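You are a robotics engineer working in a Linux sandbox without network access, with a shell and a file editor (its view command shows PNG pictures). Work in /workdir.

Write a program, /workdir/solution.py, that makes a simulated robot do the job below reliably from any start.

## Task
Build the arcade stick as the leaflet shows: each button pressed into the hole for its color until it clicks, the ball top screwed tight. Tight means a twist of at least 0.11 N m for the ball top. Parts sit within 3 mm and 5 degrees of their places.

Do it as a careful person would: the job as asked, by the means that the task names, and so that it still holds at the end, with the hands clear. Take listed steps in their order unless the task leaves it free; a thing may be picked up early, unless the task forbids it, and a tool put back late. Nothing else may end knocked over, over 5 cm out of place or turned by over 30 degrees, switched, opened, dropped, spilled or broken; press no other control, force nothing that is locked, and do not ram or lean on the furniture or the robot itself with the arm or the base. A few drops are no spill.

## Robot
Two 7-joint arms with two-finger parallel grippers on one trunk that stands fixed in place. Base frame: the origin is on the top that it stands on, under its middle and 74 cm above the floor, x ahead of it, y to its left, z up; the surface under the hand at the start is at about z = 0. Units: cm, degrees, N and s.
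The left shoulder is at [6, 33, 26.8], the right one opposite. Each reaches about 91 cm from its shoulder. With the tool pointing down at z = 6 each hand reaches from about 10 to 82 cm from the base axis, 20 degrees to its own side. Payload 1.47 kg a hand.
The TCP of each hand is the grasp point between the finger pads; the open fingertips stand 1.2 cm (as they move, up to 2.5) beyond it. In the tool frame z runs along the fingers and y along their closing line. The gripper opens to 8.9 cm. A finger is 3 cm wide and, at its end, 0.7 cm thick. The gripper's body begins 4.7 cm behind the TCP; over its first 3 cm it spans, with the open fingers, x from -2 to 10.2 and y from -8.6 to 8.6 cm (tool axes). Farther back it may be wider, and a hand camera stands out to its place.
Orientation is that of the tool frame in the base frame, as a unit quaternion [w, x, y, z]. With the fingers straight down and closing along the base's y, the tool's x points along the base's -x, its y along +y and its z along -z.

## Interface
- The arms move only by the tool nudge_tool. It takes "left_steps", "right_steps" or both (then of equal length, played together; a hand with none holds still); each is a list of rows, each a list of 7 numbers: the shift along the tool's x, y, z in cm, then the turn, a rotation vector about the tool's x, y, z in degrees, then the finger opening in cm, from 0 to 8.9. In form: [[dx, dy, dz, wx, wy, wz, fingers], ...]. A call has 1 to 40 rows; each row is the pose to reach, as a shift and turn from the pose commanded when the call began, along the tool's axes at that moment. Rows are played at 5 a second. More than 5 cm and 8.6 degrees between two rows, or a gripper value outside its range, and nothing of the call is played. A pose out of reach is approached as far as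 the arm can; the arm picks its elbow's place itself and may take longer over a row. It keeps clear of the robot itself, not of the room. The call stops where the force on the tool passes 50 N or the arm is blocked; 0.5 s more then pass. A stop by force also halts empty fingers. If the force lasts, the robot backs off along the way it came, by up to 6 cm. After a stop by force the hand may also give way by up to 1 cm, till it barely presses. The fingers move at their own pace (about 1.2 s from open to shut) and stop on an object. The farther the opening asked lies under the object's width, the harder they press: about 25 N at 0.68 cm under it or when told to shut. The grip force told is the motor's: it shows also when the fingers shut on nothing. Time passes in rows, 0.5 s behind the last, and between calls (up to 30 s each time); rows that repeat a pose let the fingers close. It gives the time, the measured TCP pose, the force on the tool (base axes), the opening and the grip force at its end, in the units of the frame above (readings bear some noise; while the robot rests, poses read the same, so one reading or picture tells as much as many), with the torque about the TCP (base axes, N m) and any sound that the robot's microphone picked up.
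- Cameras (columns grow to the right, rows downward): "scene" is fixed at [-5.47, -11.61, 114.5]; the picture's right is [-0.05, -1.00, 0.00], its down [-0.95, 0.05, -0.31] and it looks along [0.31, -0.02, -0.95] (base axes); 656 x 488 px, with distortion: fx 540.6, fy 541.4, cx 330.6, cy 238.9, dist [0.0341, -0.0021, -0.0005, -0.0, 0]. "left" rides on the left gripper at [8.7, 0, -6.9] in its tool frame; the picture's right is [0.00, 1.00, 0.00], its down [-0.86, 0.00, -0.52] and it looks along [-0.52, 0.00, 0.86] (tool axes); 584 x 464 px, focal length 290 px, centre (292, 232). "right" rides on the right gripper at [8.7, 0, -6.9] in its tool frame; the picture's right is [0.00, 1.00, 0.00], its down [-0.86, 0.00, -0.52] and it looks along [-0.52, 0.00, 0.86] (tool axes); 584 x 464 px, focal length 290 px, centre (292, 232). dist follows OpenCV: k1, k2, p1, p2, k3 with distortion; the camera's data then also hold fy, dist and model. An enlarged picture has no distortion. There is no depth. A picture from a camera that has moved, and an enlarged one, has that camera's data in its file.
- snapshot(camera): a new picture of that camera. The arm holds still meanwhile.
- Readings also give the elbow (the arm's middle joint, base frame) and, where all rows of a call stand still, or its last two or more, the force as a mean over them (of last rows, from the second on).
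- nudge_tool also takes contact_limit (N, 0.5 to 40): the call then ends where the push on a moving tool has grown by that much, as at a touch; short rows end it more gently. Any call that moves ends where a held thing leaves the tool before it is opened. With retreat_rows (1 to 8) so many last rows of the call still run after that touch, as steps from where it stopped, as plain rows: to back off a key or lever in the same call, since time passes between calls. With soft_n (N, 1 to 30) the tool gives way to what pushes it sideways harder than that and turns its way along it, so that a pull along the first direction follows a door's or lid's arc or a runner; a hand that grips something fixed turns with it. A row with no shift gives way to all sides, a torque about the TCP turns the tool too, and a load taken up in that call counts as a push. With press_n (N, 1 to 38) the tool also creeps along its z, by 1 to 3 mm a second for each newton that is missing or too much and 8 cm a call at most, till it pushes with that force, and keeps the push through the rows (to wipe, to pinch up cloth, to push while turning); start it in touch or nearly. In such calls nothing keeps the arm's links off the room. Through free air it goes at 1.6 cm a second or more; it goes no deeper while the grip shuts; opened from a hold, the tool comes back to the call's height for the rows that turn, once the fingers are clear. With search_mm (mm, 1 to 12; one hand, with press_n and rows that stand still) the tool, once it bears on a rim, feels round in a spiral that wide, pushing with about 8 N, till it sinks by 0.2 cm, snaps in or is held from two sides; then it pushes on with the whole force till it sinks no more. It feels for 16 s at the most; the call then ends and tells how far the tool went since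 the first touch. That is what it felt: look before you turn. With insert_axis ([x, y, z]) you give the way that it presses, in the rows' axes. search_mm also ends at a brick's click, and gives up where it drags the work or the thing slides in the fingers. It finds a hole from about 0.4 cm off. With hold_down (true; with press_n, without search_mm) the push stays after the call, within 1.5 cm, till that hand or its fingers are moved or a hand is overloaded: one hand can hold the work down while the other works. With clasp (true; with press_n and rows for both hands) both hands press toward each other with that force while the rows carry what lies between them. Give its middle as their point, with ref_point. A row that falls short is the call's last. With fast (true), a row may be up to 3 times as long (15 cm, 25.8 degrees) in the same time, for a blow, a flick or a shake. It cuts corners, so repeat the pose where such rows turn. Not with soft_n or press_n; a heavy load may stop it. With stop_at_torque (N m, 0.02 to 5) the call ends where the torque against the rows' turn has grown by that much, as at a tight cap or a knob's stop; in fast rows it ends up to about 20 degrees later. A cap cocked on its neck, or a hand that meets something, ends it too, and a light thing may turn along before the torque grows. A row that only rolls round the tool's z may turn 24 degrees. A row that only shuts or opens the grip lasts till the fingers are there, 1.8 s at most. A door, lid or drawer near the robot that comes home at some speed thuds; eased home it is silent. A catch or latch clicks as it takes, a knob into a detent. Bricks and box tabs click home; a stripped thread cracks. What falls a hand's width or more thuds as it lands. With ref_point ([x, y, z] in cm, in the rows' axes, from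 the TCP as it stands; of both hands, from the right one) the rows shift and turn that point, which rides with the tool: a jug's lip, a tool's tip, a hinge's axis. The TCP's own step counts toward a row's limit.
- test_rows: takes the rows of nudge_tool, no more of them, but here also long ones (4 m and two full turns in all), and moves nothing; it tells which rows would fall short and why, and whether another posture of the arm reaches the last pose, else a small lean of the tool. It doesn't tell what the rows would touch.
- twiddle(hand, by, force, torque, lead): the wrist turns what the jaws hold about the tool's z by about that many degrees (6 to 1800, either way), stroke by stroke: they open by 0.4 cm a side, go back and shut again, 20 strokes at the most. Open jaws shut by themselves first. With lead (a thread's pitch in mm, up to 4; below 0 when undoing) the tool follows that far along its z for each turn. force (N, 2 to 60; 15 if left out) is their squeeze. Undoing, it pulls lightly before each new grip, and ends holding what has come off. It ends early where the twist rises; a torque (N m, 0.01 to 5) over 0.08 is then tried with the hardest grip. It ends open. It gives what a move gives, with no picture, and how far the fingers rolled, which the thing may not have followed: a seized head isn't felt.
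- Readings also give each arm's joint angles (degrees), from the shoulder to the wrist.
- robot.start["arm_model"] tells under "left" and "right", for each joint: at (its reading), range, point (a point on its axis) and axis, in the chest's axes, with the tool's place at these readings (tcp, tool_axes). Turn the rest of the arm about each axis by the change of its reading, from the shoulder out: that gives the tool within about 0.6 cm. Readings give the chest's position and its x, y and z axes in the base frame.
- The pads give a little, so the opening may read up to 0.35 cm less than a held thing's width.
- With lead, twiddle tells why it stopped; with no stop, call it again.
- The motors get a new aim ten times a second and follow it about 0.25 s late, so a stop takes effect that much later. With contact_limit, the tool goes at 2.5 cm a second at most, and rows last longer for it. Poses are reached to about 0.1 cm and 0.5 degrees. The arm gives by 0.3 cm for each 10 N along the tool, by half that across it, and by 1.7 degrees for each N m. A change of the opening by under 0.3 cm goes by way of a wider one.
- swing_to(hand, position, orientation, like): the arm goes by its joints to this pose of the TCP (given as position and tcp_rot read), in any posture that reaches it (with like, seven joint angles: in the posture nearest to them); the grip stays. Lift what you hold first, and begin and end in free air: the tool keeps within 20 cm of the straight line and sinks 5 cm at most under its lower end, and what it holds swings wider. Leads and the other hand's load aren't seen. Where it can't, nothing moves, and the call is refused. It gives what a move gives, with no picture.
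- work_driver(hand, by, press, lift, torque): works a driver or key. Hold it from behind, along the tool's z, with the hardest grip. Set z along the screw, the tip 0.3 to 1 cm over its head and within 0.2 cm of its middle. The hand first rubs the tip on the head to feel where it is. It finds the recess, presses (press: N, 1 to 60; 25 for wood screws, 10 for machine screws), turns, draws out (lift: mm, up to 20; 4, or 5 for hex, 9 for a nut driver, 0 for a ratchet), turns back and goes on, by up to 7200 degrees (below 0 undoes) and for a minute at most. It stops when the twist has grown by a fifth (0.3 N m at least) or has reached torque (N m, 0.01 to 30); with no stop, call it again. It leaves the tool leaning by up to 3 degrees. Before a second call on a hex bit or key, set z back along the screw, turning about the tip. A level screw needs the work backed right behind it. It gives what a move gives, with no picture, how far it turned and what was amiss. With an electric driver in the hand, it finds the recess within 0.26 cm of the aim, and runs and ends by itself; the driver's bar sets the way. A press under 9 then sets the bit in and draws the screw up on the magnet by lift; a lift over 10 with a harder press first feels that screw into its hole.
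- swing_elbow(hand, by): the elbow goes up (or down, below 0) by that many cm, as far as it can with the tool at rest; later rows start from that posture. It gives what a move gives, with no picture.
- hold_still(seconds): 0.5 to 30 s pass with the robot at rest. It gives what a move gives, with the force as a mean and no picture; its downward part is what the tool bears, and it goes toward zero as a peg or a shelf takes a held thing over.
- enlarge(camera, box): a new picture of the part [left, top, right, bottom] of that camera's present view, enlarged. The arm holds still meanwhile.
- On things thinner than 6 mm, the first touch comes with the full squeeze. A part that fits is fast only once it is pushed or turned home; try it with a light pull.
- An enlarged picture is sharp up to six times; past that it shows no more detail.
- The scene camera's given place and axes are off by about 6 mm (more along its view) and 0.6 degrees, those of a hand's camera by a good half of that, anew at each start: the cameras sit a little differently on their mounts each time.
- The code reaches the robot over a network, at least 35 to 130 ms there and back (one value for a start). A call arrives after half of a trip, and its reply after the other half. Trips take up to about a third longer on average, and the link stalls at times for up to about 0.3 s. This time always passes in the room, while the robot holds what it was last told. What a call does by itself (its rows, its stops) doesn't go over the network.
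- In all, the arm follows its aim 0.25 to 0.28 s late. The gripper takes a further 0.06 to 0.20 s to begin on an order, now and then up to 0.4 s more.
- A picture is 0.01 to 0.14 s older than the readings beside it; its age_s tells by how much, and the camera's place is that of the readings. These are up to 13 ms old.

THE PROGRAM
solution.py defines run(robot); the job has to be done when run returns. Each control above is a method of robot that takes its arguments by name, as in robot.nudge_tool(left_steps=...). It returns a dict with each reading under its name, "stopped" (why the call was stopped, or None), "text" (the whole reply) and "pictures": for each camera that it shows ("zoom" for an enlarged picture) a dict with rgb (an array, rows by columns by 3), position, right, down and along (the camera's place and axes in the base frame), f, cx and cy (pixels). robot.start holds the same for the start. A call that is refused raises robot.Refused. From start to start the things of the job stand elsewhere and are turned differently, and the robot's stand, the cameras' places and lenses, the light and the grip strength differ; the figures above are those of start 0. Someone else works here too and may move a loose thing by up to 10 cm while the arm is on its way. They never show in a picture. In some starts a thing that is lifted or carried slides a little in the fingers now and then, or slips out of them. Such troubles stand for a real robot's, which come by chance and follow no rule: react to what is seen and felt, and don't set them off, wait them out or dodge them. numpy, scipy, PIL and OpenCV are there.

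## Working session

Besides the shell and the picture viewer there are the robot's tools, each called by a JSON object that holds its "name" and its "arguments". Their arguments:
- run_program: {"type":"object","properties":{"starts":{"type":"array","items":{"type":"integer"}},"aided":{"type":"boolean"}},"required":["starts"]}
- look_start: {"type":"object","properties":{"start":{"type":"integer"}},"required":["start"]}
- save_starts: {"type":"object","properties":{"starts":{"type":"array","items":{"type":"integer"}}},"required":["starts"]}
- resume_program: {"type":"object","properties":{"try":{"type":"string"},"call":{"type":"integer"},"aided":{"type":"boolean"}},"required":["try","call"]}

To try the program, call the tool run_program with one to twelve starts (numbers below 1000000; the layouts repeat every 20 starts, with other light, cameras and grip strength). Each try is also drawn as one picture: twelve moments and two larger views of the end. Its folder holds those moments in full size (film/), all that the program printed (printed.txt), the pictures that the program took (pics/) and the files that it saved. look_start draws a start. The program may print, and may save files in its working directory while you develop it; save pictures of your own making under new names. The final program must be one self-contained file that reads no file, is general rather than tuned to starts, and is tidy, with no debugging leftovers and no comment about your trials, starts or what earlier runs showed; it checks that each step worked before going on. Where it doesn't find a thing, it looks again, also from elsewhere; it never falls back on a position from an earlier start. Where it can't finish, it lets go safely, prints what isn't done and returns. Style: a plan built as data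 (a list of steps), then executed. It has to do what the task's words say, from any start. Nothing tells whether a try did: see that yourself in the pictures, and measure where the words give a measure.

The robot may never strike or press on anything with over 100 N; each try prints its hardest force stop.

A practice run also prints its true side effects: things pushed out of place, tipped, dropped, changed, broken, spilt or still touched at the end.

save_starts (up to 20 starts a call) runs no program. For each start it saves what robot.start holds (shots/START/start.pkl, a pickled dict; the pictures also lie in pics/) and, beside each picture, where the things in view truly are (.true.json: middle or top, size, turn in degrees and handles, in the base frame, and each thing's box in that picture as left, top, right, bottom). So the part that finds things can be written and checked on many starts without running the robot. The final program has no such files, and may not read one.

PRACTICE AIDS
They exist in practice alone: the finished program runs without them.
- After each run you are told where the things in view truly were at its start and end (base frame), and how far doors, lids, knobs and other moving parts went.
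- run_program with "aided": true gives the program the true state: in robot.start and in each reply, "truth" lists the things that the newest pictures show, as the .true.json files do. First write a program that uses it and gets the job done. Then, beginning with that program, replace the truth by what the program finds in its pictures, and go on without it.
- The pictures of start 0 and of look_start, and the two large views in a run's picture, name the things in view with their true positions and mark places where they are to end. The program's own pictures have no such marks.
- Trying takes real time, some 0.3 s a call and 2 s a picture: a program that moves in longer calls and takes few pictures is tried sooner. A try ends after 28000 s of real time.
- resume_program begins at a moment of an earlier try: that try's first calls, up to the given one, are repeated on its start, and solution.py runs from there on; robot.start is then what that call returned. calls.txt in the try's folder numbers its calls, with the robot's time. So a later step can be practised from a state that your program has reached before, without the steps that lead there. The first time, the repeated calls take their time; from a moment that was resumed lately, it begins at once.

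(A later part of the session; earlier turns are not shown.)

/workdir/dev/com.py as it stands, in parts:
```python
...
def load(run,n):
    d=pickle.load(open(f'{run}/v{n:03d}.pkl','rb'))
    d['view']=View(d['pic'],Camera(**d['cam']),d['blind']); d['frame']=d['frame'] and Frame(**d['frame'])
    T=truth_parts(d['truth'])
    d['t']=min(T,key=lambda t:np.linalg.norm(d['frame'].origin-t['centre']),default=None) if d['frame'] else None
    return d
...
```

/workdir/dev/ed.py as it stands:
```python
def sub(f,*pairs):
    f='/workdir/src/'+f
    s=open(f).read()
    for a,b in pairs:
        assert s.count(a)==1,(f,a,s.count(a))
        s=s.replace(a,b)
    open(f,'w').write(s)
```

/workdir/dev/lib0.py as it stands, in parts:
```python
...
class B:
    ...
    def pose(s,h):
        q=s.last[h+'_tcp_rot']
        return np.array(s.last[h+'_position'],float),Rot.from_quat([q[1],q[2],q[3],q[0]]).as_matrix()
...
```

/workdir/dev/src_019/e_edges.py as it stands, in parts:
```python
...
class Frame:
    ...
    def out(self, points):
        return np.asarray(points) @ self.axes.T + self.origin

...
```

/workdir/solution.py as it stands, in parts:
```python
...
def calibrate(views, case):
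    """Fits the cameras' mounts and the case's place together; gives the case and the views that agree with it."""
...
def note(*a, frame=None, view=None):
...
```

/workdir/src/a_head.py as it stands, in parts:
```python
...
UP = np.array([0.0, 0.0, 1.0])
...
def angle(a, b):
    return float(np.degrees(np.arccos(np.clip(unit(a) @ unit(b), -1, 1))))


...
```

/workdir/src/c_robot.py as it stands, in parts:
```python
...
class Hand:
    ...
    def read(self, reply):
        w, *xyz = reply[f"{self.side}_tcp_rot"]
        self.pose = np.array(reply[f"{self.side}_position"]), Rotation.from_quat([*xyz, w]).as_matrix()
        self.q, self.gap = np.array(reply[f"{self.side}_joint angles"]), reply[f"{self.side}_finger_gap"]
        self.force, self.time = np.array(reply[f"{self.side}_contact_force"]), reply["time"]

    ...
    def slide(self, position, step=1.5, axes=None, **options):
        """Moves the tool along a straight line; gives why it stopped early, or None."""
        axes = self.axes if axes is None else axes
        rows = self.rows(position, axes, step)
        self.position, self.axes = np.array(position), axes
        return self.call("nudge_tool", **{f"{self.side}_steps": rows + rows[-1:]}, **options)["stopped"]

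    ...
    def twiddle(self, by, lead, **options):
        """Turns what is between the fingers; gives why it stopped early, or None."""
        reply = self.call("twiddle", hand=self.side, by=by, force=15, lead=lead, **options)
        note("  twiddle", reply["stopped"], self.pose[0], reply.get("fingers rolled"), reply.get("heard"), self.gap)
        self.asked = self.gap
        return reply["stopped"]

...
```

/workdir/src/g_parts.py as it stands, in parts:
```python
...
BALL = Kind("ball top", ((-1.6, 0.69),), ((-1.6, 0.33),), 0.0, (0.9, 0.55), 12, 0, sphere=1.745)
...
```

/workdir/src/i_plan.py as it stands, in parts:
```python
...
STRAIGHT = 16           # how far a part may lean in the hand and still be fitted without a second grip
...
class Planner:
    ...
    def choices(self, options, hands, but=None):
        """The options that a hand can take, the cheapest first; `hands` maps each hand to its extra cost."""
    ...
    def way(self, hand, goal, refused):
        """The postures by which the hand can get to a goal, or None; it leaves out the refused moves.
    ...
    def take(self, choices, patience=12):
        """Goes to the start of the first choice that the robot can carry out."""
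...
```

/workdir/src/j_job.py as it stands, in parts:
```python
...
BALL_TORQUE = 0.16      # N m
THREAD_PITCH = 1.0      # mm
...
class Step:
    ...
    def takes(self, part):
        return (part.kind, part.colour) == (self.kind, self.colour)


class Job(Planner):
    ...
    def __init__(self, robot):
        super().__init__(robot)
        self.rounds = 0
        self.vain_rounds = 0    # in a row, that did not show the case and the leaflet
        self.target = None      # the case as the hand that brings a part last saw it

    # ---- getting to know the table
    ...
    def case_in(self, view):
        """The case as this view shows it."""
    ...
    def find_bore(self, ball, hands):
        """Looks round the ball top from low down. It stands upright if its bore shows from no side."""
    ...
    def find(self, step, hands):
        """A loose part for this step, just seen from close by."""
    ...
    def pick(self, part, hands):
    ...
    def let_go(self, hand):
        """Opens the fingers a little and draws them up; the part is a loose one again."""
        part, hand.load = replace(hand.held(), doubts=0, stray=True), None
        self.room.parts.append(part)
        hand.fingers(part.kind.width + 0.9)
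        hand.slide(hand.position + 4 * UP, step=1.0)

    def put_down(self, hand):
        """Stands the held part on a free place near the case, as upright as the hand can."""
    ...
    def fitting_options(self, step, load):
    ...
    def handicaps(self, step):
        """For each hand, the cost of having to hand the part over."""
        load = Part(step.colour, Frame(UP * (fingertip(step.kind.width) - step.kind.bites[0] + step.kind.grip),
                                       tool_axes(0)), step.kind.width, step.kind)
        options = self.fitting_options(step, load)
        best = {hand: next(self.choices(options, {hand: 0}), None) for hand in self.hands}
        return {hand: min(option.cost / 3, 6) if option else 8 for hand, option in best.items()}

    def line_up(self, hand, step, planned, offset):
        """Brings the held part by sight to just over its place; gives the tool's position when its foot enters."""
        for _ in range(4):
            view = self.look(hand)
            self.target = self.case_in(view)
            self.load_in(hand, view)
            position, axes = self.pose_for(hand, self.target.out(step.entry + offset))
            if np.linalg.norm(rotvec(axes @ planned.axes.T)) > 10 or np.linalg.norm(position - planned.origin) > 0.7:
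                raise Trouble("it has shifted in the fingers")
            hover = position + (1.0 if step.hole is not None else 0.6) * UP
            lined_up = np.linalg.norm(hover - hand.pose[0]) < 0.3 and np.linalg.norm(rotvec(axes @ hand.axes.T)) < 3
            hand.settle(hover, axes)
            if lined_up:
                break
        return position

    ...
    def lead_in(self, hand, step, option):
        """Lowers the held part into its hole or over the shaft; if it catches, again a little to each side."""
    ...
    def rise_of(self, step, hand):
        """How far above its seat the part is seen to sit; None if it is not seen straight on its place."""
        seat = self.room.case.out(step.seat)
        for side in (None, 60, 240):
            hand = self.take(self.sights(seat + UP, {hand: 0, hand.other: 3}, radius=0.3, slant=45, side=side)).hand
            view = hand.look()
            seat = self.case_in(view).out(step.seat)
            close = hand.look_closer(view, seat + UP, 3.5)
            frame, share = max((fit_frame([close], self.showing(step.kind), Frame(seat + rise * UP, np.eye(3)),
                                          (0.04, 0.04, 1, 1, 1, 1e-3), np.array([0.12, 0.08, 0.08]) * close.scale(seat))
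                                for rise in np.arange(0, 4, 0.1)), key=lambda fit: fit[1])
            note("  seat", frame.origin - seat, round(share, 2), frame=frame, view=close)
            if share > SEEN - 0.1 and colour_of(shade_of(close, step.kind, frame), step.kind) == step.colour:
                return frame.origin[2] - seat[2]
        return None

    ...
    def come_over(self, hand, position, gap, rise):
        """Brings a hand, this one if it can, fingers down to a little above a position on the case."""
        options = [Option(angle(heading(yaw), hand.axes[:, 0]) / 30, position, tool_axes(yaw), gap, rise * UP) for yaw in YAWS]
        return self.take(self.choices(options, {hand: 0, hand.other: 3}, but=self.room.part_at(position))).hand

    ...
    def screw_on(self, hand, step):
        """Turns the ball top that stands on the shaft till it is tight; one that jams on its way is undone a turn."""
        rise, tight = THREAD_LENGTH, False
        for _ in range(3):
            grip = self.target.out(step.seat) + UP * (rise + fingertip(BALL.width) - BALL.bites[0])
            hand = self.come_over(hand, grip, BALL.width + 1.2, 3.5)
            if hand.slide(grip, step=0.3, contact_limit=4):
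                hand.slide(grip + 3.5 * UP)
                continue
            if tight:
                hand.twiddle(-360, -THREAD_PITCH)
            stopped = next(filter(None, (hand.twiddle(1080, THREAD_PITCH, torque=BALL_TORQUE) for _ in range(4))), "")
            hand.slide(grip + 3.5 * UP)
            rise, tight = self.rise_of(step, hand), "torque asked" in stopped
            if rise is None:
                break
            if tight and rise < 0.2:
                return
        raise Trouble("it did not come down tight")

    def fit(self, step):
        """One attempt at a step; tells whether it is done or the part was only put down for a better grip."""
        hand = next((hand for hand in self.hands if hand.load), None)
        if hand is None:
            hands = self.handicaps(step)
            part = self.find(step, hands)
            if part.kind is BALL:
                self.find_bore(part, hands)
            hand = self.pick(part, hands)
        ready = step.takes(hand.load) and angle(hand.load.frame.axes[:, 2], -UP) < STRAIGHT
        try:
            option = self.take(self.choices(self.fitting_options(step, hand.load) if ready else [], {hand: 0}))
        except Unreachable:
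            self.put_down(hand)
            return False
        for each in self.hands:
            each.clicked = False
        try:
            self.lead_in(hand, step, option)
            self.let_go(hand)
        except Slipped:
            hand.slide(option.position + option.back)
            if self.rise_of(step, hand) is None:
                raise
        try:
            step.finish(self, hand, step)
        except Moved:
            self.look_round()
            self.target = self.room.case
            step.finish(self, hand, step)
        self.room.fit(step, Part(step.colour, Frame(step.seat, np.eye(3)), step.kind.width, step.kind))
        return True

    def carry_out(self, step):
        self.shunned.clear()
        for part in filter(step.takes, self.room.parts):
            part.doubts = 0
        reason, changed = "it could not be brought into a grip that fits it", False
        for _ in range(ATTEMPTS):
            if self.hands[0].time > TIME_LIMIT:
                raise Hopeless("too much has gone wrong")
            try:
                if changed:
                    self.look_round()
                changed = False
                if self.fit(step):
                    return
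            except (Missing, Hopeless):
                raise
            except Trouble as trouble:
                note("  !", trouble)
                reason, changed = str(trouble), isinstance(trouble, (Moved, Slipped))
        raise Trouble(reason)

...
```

```bash
cd /workdir && cp -r src dev/src_022 && cat > /tmp/e.py <<'EOF'
exec(open('dev/ed.py').read())
sub('j_job.py',
('''            hand = self.come_over(hand, grip, BALL.width + 1.2, 3.5)
            if hand.slide(grip, step=0.3, contact_limit=4):
                hand.slide(grip + 3.5 * UP)
                continue
            if tight:
                hand.twiddle(-360, -THREAD_PITCH)
            stopped = next(filter(None, (hand.twiddle(1080, THREAD_PITCH, torque=BALL_TORQUE) for _ in range(4))), "")
            hand.slide(grip + 3.5 * UP)
''','''            hand = self.come_over(hand, grip, BALL.width + 1.2, 3.5)
            stopped = hand.slide(grip, step=0.3, contact_limit=4)
            if tight and not stopped:
                hand.twiddle(-360, -THREAD_PITCH)
            for _ in range(4):
                stopped = stopped or hand.twiddle(1080, THREAD_PITCH, torque=BALL_TORQUE)
            hand.slide(grip + 3.5 * UP)
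'''),
('''"torque asked" in stopped
''','''"torque asked" in (stopped or "")
'''),
('''            seat = self.case_in(view).out(step.seat)
''','''            self.target = self.case_in(view)
            seat = self.target.out(step.seat)
'''),
('''    def fit(self, step):
        """One attempt at a step; tells whether it is done or the part was only put down for a better grip."""
        hand = next((hand for hand in self.hands if hand.load), None)
        if hand is None:
            hands = self.handicaps(step)
            part = self.find(step, hands)
            if part.kind is BALL:
                self.find_bore(part, hands)
            hand = self.pick(part, hands)
        ready = step.takes(hand.load) and angle(hand.load.frame.axes[:, 2], -UP) < STRAIGHT
        try:
            option = self.take(self.choices(self.fitting_options(step, hand.load) if ready else [], {hand: 0}))
        except Unreachable:
            self.put_down(hand)
            return False
        for each in self.hands:
            each.clicked = False
        try:
            self.lead_in(hand, step, option)
            self.let_go(hand)
        except Slipped:
            hand.slide(option.position + option.back)
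            if self.rise_of(step, hand) is None:
                raise
        try:
''','''    def fetch(self, step):
        """The hand that holds this step's part, or one that lay in its way."""
        for hand in self.hands:
            if hand.load:
                return hand
        hands = self.handicaps(step)
        part = self.find(step, hands)
        if part.kind is BALL:
            self.find_bore(part, hands)
        return self.pick(part, hands)

    def set_in(self, hand, step):
        """Sets the held part on its place; tells whether it did, or only put it down for a better grip."""
        ready = step.takes(hand.load) and angle(hand.load.frame.axes[:, 2], -UP) < STRAIGHT
        try:
            option = self.take(self.choices(self.fitting_options(step, hand.load) if ready else [], {hand: 0}))
        except Unreachable:
            self.put_down(hand)
            return False
        try:
            self.lead_in(hand, step, option)
            self.let_go(hand)
        except Slipped:
            hand.slide(option.position + option.back)
            if self.rise_of(step, hand) is None:
                raise
        return True

    def fit(self, step):
        """One attempt at a step; tells whether it is done. A part that is not found may be on its place already."""
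        for hand in self.hands:
            hand.clicked = False
        try:
            hand = self.fetch(step)
            if not self.set_in(hand, step):
                return False
        except Missing:
            hand = self.hands[0]
            if self.rise_of(step, hand) is None:
                raise
        try:
'''))
EOF
python /tmp/e.py; cat src/b_kin.py src/d_colour.py; grep -n "force\|agreeing" src/*.py
```

```text
# ---------------------------------------------------------------- the robot's shape

CAMERA_AT = np.array([8.7, 0.0, -6.9])
CAMERA_ALONG = unit([-0.5162, 0.0, 0.8564])
FULL_OPEN = 8.9

# Link, two ends and radius, from the shoulder of the right arm with all joints at zero.
LINK_SHAPES = [
    (0, (1.3, 0, -20.7), (1.3, 0, -20.7), 5.35), (0, (-6, 0, -24), (-3, 0, -24), 2.5),
    (0, (0, 0, -17), (0, 0, -12), 4.7), (1, (0, 0, -8), (0, 0, 0), 4.9),
    (2, (0, 7, 0), (0, 7, 7), 5.0), (2, (0, 4, 11), (0, 0, 18), 4.6),
    (3, (0, 0, 22), (5.25, -1, 29.3), 4.6), (4, (5.25, -7, 29.3), (-1, -6, 37), 4.4),
    (4, (-2, -3, 41), (-2.5, 0, 45), 4.0), (5, (-2.5, 0, 48), (-2.5, 0, 52), 3.9),
    (5, (-2.5, -3, 55), (-2.5, -6, 59), 3.0), (5, (-2.5, -6.5, 61), (-2.5, -6.5, 63.5), 3.4),
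    (6, (-2.5, -1, 63.5), (-10.1, 0, 63.5), 4.3), (6, (-10.1, 0, 66), (-10.1, 0, 70), 4.0)]
TRUNK = np.vstack([chain((0, 0, 0), (0, 0, 4.5), 5.0), chain((-10, 0, 9.8), (6, 0, 9.8), 2.4, 0.9),
                   chain((0, 0, 11), (-19, 0, 72), 2.3, 1.4)])
TRUNK_CORE = TRUNK - [0, 0, 0, 1.3]     # an arm may come closer to the trunk than to an arm


def fingertip(gap):
    """How far the fingertips stand beyond the TCP at this opening."""
    return float(np.sqrt(5.5 ** 2 - (gap / 2 - 0.9) ** 2) - 3.0)


@lru_cache
def hand_balls(gap):
    """The gripper with its camera as balls in the tool frame."""
    tip, half = fingertip(gap), gap / 2
    balls = [chain((9.0, 0, -7.0), (9.0, 0, -7.5), 1.9), chain((7.5, 0, -9), (4, 0, -13), 1.0),
             chain((0, 0, -15), (0, 0, -17), 4.4)]
    for s in (-1, 1):
        for x in (-1.15, -0.4, 0.4, 1.15):
            balls.append(chain((x, s * (half + 0.35), tip - 0.35), (x, s * (half + 0.35), tip - 1.0), 0.38, 2))
        for x in (-0.8, 0.8):
            balls.append(chain((x, s * (half + 0.7), tip - 1.7), (x, s * (half + 0.8), tip - 4.5), 0.75, 1.4))
        knuckle = (0, s * (5.0 + 0.22 * gap), -8.3 + 0.22 * gap)
        balls.append(chain((0, s * (half + 1.4), tip - 5.5), knuckle, 1.6))
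        balls.append(chain((0, s * 2.3, -8.3), (0, s * 1.6, -12), 3.3))
        balls.append(chain((-4.4, s * 0.75, -9.2), (-4.4, s * 0.75, -11.0), 1.5, 2))
    return np.vstack(balls)


def ball_gaps(a, b):
    """The least distance between two sets of balls, for each of a batch."""
    squares = (a[..., :3] ** 2).sum(-1)[..., :, None] + (b[..., :3] ** 2).sum(-1)[..., None, :]
    apart = np.sqrt(np.maximum(squares - 2 * a[..., :3] @ np.swapaxes(b[..., :3], -1, -2), 0))
    return (apart - a[..., :, None, 3] - b[..., None, :, 3]).min((-2, -1))


def placed(balls, position, axes):
    """Balls of the tool frame, carried to a batch of tool poses."""
    centres = balls[:, :3] @ np.swapaxes(axes, -1, -2) + position[..., None, :]
    return np.concatenate([centres, np.broadcast_to(balls[:, 3:], centres.shape[:-1] + (1,))], -1)


class Arm:
    """Kinematics of one arm, for batches of postures."""

    def __init__(self, start, side):
        model, chest = start["arm_model"][side], np.array(start["chest position"])
        self.mirror = -1 if side == "left" else 1
        self.limits = np.array(model["range"])
        self.axis, self.point = unit(model["axis"]), np.array(model["point"]) + chest
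        rot, shift = (a[0] for a in self.links(-np.array([model["at"]])))
        self.axis = np.einsum("kij,kj->ki", rot[:7], self.axis)
        self.point = np.einsum("kij,kj->ki", rot[:7], self.point) + shift[:7]
        self.tcp = rot[7] @ (np.array(model["tcp"]) + chest) + shift[7]
        self.tool = rot[7] @ np.array(model["tool_axes"]).T
        self.shoulder = self.point[0]
        shapes = [(link, chain(a, b, radius)) for link, a, b, radius in LINK_SHAPES]
        self.link_of = np.concatenate([np.full(len(balls), link) for link, balls in shapes])
        self.balls = np.vstack([balls for _, balls in shapes]) * [1, self.mirror, 1, 1] + [*self.shoulder, 0]

    def links(self, q):
        rot, shift = np.tile(np.eye(3), (len(q), 8, 1, 1)), np.zeros((len(q), 8, 3))
        for k in range(7):
            rot[:, k + 1] = rot[:, k] @ turn(q[:, k, None] * self.axis[k])
            shift[:, k + 1] = shift[:, k] + (rot[:, k] - rot[:, k + 1]) @ self.point[k]
        return rot, shift

    def poses(self, q):
        rot, shift = self.links(q)
        return rot[:, 7] @ self.tcp + shift[:, 7], rot[:, 7] @ self.tool

    def body(self, q):
        rot, shift = self.links(q)
        centres = np.einsum("nkij,kj->nki", rot[:, self.link_of], self.balls[:, :3]) + shift[:, self.link_of]
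        return np.concatenate([centres, np.broadcast_to(self.balls[:, 3:], centres.shape[:2] + (1,))], -1)

    def seeds(self, position, axes, swivel):
        """Elbow-up postures close to the given tool poses."""
        wrist = position - 24.7 * axes[:, :, 2] - self.shoulder
        towards = np.arctan2(wrist[:, 1], wrist[:, 0])
        out, up = np.maximum(np.hypot(wrist[:, 0], wrist[:, 1]) - 7.6, 8), wrist[:, 2]
        reach = np.clip(np.hypot(out, up), 15, 63)
        q2 = 80 - np.degrees(np.arctan2(up, out) + np.arccos((reach ** 2 - 346) / (59.6 * reach)))
        q4 = 203 - np.degrees(np.arccos((2120 - reach ** 2) / 2092))
        camera = np.arctan2(axes[:, 1, 0], axes[:, 0, 0])
        zero = np.zeros(len(position))
        return np.c_[self.mirror * np.degrees(towards), q2, zero + swivel, q4, zero, 180 - q2 - q4,
                     self.mirror * np.degrees(towards - camera)]

    def solve(self, position, axes, q):
        """Postures for tool poses, with the third joint kept as in q; and whether each is good."""
        q, free = np.array(q, float), [0, 1, 3, 4, 5, 6]
        for _ in range(14):
            rot, shift = self.links(q)
            tcp = rot[:, 7] @ self.tcp + shift[:, 7]
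            twist = np.radians(rotvec(axes @ np.swapaxes(rot[:, 7] @ self.tool, 1, 2)))
            error = np.c_[position - tcp, 20 * twist]
            if np.abs(error).max() < 1e-3:
                break
            axis = np.einsum("nkij,kj->nki", rot[:, free], self.axis[free])
            point = np.einsum("nkij,kj->nki", rot[:, free], self.point[free]) + shift[:, free]
            jac = np.concatenate([np.cross(axis, tcp[:, None] - point), 20 * axis], -1)
            step = np.linalg.solve(jac @ np.swapaxes(jac, 1, 2) + 0.5 * np.eye(6), jac @ error[..., None])[..., 0]
            q[:, free] += np.degrees(step / np.maximum(1, np.abs(step).max(1, keepdims=True) / 0.5))
        q[:, [0, 4, 6]] = (q[:, [0, 4, 6]] + 180) % 360 - 180
        within = ((q > self.limits[:, 0] + 3) & (q < self.limits[:, 1] - 3)).all(1)
        return q, within & (np.linalg.norm(error, axis=1) < 0.1)

    def self_clearance(self, q, hand):
        """The room between the arm's far end, the arm's root and the trunk."""
        body, gripper = self.body(q), placed(hand[hand[:, 3] > 0.5], *self.poses(q))
        far = np.concatenate([body[:, self.link_of >= 5], gripper], 1)
        return np.minimum.reduce([ball_gaps(far, body[:, self.link_of <= 2]),
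                                  ball_gaps(gripper, body[:, np.isin(self.link_of, (3, 4))]),
                                  ball_gaps(np.concatenate([body[:, self.link_of >= 2], gripper], 1), TRUNK_CORE)])



# ---------------------------------------------------------------- colours

HUES = {"teal": -176, "green": 146, "yellow": 80, "orange": 40, "red": -2, "pink": -28, "purple": -60, "blue": -128}
COLOURS = [*HUES, "white", "wood", "dark", "dull"]
WHITE_POINT, WOOD_TINT = np.array([0.04, 0.07]), np.array([0.15, 0.24])


def tint(logs):
    """Colour without brightness, as a vector from white."""
    return logs[..., :2] - logs[..., 1:] - WHITE_POINT


def hue_gaps(tints, names):
    hue = np.degrees(np.arctan2(tints[..., 1], tints[..., 0]))
    return np.abs((hue[..., None] - np.array([HUES[name] for name in names]) + 180) % 360 - 180)


def colour_of(shade, kind):
    """Which of the colours that this kind of part comes in the tint is, or None."""
    names = [name for name in HUES if kind in KINDS.get(name, ())]
    if np.linalg.norm(shade) < 0.27 or not names:
        return "white" if kind in KINDS["white"] and np.linalg.norm(shade) < 0.33 else None
    gaps = hue_gaps(shade, names)
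    return names[gaps.argmin()] if gaps.min() < 35 else None


def colour_map(logs):
    """For each pixel, its colour's place in COLOURS."""
    tints, bright = tint(logs), logs.max(-1)
    strength = np.linalg.norm(tints, axis=-1)
    along = tints @ unit(WOOD_TINT)
    aside = np.abs(tints @ unit(WOOD_TINT[::-1] * [1, -1]))
    wood = (along > 0.13) & (along < 0.58) & (aside < 0.13) & (bright > 4.2)
    level = np.median(bright[wood]) if wood.mean() > 0.03 else 5.3
    rules = [(wood, COLOURS.index("wood")), ((strength > 0.38) & (bright > 3.8), hue_gaps(tints, HUES).argmin(-1)),
             ((strength < 0.16) & (logs.min(-1) > level - 0.35), COLOURS.index("white")),
             (bright < level - 0.45, COLOURS.index("dark"))]
    return np.select(*zip(*rules), COLOURS.index("dull")).astype(np.uint8)


def balance(camera, views):
    """Sets a camera's colour cast by the wood in its views."""
    logs = np.vstack([view.logs[view.open_view > 0] for view in views])
    tints, wood = tint(logs[logs.max(1) > 4.4]), WOOD_TINT
    for _ in range(3):
        wood = np.median(tints[np.linalg.norm(tints - wood, axis=1) < 0.17], 0)
    camera.cast = camera.cast + [wood[0] - WOOD_TINT[0], 0, WOOD_TINT[1] - wood[1]]
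src/c_robot.py:95:        self.force, self.time = np.array(reply[f"{self.side}_contact_force"]), reply["time"]
src/c_robot.py:140:        reply = self.call("twiddle", hand=self.side, by=by, force=15, lead=lead, **options)
src/j_job.py:72:            case, agreeing = calibrate(views, find_case([view.renewed() for view in views])[0])
src/j_job.py:76:            note("survey", case.origin, len(agreeing), leaflet.origin, round(share, 2), len(readings))
src/j_job.py:77:            if len(agreeing) < 3 or share < 0.55 or not readings:
src/j_job.py:85:                self.room.case, agreeing = calibrate(views + close, case)
src/j_job.py:86:                note("ready", self.room.case.origin, len(agreeing), *[hand.camera.mount for hand in self.hands])
src/j_job.py:314:            note("  down", foot, round(tilt), "lean", round(lean_to_stand(axes, UP)), hand.pose[0] - position, hand.force, hand.side, hand.q)
src/j_job.py:424:            note("  press", round(proud, 2), hand.force[2], [each.clicked for each in self.hands])
```

```bash
cd /workdir && cat runs/02[123]_*/log.txt | grep -A1 -E "call .* (snap|click)" | grep -v -E "call .* (snap|click)|^--" | awk '{print $2}' | sort | uniq -c; cat > /tmp/e.py <<'EOF'
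exec(open('dev/ed.py').read())
sub('c_robot.py',
('''        self.force, self.time = np.array(reply[f"{self.side}_contact_force"]), reply["time"]
''','''        self.time = reply["time"]
'''))
sub('j_job.py',
('''                self.room.case, agreeing = calibrate(views + close, case)
                note("ready", self.room.case.origin, len(agreeing), *''','''                self.room.case = calibrate(views + close, case)[0]
                note("ready", self.room.case.origin, *'''),
("hand.pose[0] - position, hand.force, hand.side","hand.pose[0] - position, hand.side"),
("round(proud, 2), hand.force[2], ","round(proud, 2), "),
('''            except Trouble as trouble:
                note("  !", trouble)
''','''            except self.mishaps as trouble:
                note("  !", trouble)
'''),
('''        self.target = None      # the case as the hand that brings a part last saw it
''','''        self.target = None      # the case as the hand at work last saw it
        self.mishaps = (Trouble, robot.Refused, ValueError)     # what is worth another attempt
'''))
EOF
python /tmp/e.py
cat > dev/final.py <<'EOF'
# python dev/final.py : the clean build
import ast,glob,re
text=''.join(open(f).read() for f in sorted(glob.glob('/workdir/src/*.py')))
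lines=text.split('\n'); drop=set()
for n in ast.walk(ast.parse(text)):
    if isinstance(n,ast.Expr) and isinstance(n.value,ast.Call) and getattr(n.value.func,'id','')=='note': drop|=set(range(n.lineno-1,n.end_lineno))
text='\n'.join(l.rstrip() for k,l in enumerate(lines) if k not in drop)
text=re.sub(r'\n{4,}','\n\n\n',text).rstrip()+'\n'
open('/workdir/solution.py','w').write(text)
tree=ast.parse(text)
words=re.findall(r'[A-Za-z_]\w*',text)
from collections import Counter
C=Counter(words)
defs=set()
for n in ast.walk(tree):
    if isinstance(n,(ast.FunctionDef,ast.ClassDef)): defs.add(n.name)
    if isinstance(n,ast.Name) and isinstance(n.ctx,ast.Store): defs.add(n.id)
    if isinstance(n,ast.Attribute) and isinstance(n.ctx,ast.Store): defs.add(n.attr)
    if isinstance(n,ast.alias): defs.add(n.asname or n.name)
print('used once:',[d for d in defs if C[d]==1])
for f in ast.walk(tree):
    if isinstance(f,ast.FunctionDef):
        st={n.id for n in ast.walk(f) if isinstance(n,ast.Name) and isinstance(n.ctx,ast.Store)}|{a.arg for a in f.args.args}
        ld={n.id for n in ast.walk(f) if isinstance(n,ast.Name) and isinstance(n.ctx,ast.Load)}
        if st-ld-{'_','self'}: print('unused in',f.name,st-ld-{'_','self'})
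print(len(text.split('\n')),'lines; longest',sorted((len(l),k+1) for k,l in enumerate(text.split('\n')))[-8:])
print([w for w in('note','truth','open','pickle','print') if C[w]], C['print'])
EOF
python dev/final.py && python -c "import solution"
```

```text
    276 press
used once: []
1904 lines; longest [(127, 1734), (128, 679), (128, 1239), (128, 1299), (130, 1564), (130, 1584), (131, 934), (131, 1136)]
['note', 'print'] 2
```

```bash
cd /workdir && grep -n "note" solution.py; grep -n "#" solution.py | cut -c1-170; sed -n '/^def run/,$p' solution.py; cp solution.py dev/final_024.py
```

```text
937:        """Takes note of a part that is now fast on the case, in whose frame it is given."""
43:# ---------------------------------------------------------------- geometry
94:# ---------------------------------------------------------------- the robot's shape
100:# Link, two ends and radius, from the shoulder of the right arm with all joints at zero.
111:TRUNK_CORE = TRUNK - [0, 0, 0, 1.3]     # an arm may come closer to the trunk than to an arm
225:# ---------------------------------------------------------------- pictures and hands
308:        self.load, self.gripped = None, None    # the part in the fingers, and its frame in the tool's when they shut
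404:# ---------------------------------------------------------------- colours
453:# ---------------------------------------------------------------- fitting outlines to pictures
629:# ---------------------------------------------------------------- the kit
639:LEAFLET_DEPTH, LEAFLET_FOOT, PROP_HALF = 19.3, 0.3, 13.0      # the page leans on a prop, and both stand on a flat foot
727:# ---------------------------------------------------------------- the loose parts
733:    profile: tuple          # (height, radius) of its corners, from the foot up
734:    bores: tuple            # (height, radius) of the mouths of its bore
735:    grip: float             # the height at which the pads bear
736:    bites: tuple            # how far the fingertips may reach past that, the best first
737:    topples: float = 22     # the tilt from which it still drops onto its foot
738:    steepest: float = 180   # the most that it is sought to lean
740:    sphere: float = 0.0     # the radius of a ball, whose profile is only its foot
879:    stray: bool = False     # it is not where it lay at first
889:# ---------------------------------------------------------------- what stands on the table
1079:# ---------------------------------------------------------------- choosing poses and ways
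1082:REST = (-42, 61, 34)    # an idle arm points backwards, which turns its shoulder away from the work
1083:STRAIGHT = 16           # how far a part may lean in the hand and still be fitted without a second grip
1338:# ---------------------------------------------------------------- the job
1340:# Camera place, yaw and lean for the left hand; the right hand takes their mirror images.
1344:SEEN = 0.66             # the share of an outline that must lie on edges
1345:SQUEEZE = 0.8           # how far under a part's width the fingers are told to go
1346:BALL_TORQUE = 0.16      # N m
1347:THREAD_PITCH = 1.0      # mm
1349:SHOULDER = 1.3          # how far under its tip the shaft widens
1351:TIME_LIMIT = 2700       # s
1357:    number: int             # of its picture in the leaflet
1378:        self.vain_rounds = 0    # in a row, that did not show the case and the leaflet
1379:        self.target = None      # the case as the hand at work last saw it
1380:        self.mishaps = (Trouble, robot.Refused, ValueError)     # what is worth another attempt
1382:    # ---- getting to know the table
1468:    # ---- finding a part
1538:    # ---- picking up and putting down
1646:    # ---- fitting
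def run(robot):
    job = Job(robot)
    try:
        plan = make_plan(job.get_ready())
    except Trouble as trouble:
        print(f"Nothing is done: {trouble}")
        return
    for step, reason in job.execute(plan).items():
        print(f"Not done: {step.text}: {reason}")
    for hand in job.hands:
        with contextlib.suppress(Trouble):
            job.park(hand)
```

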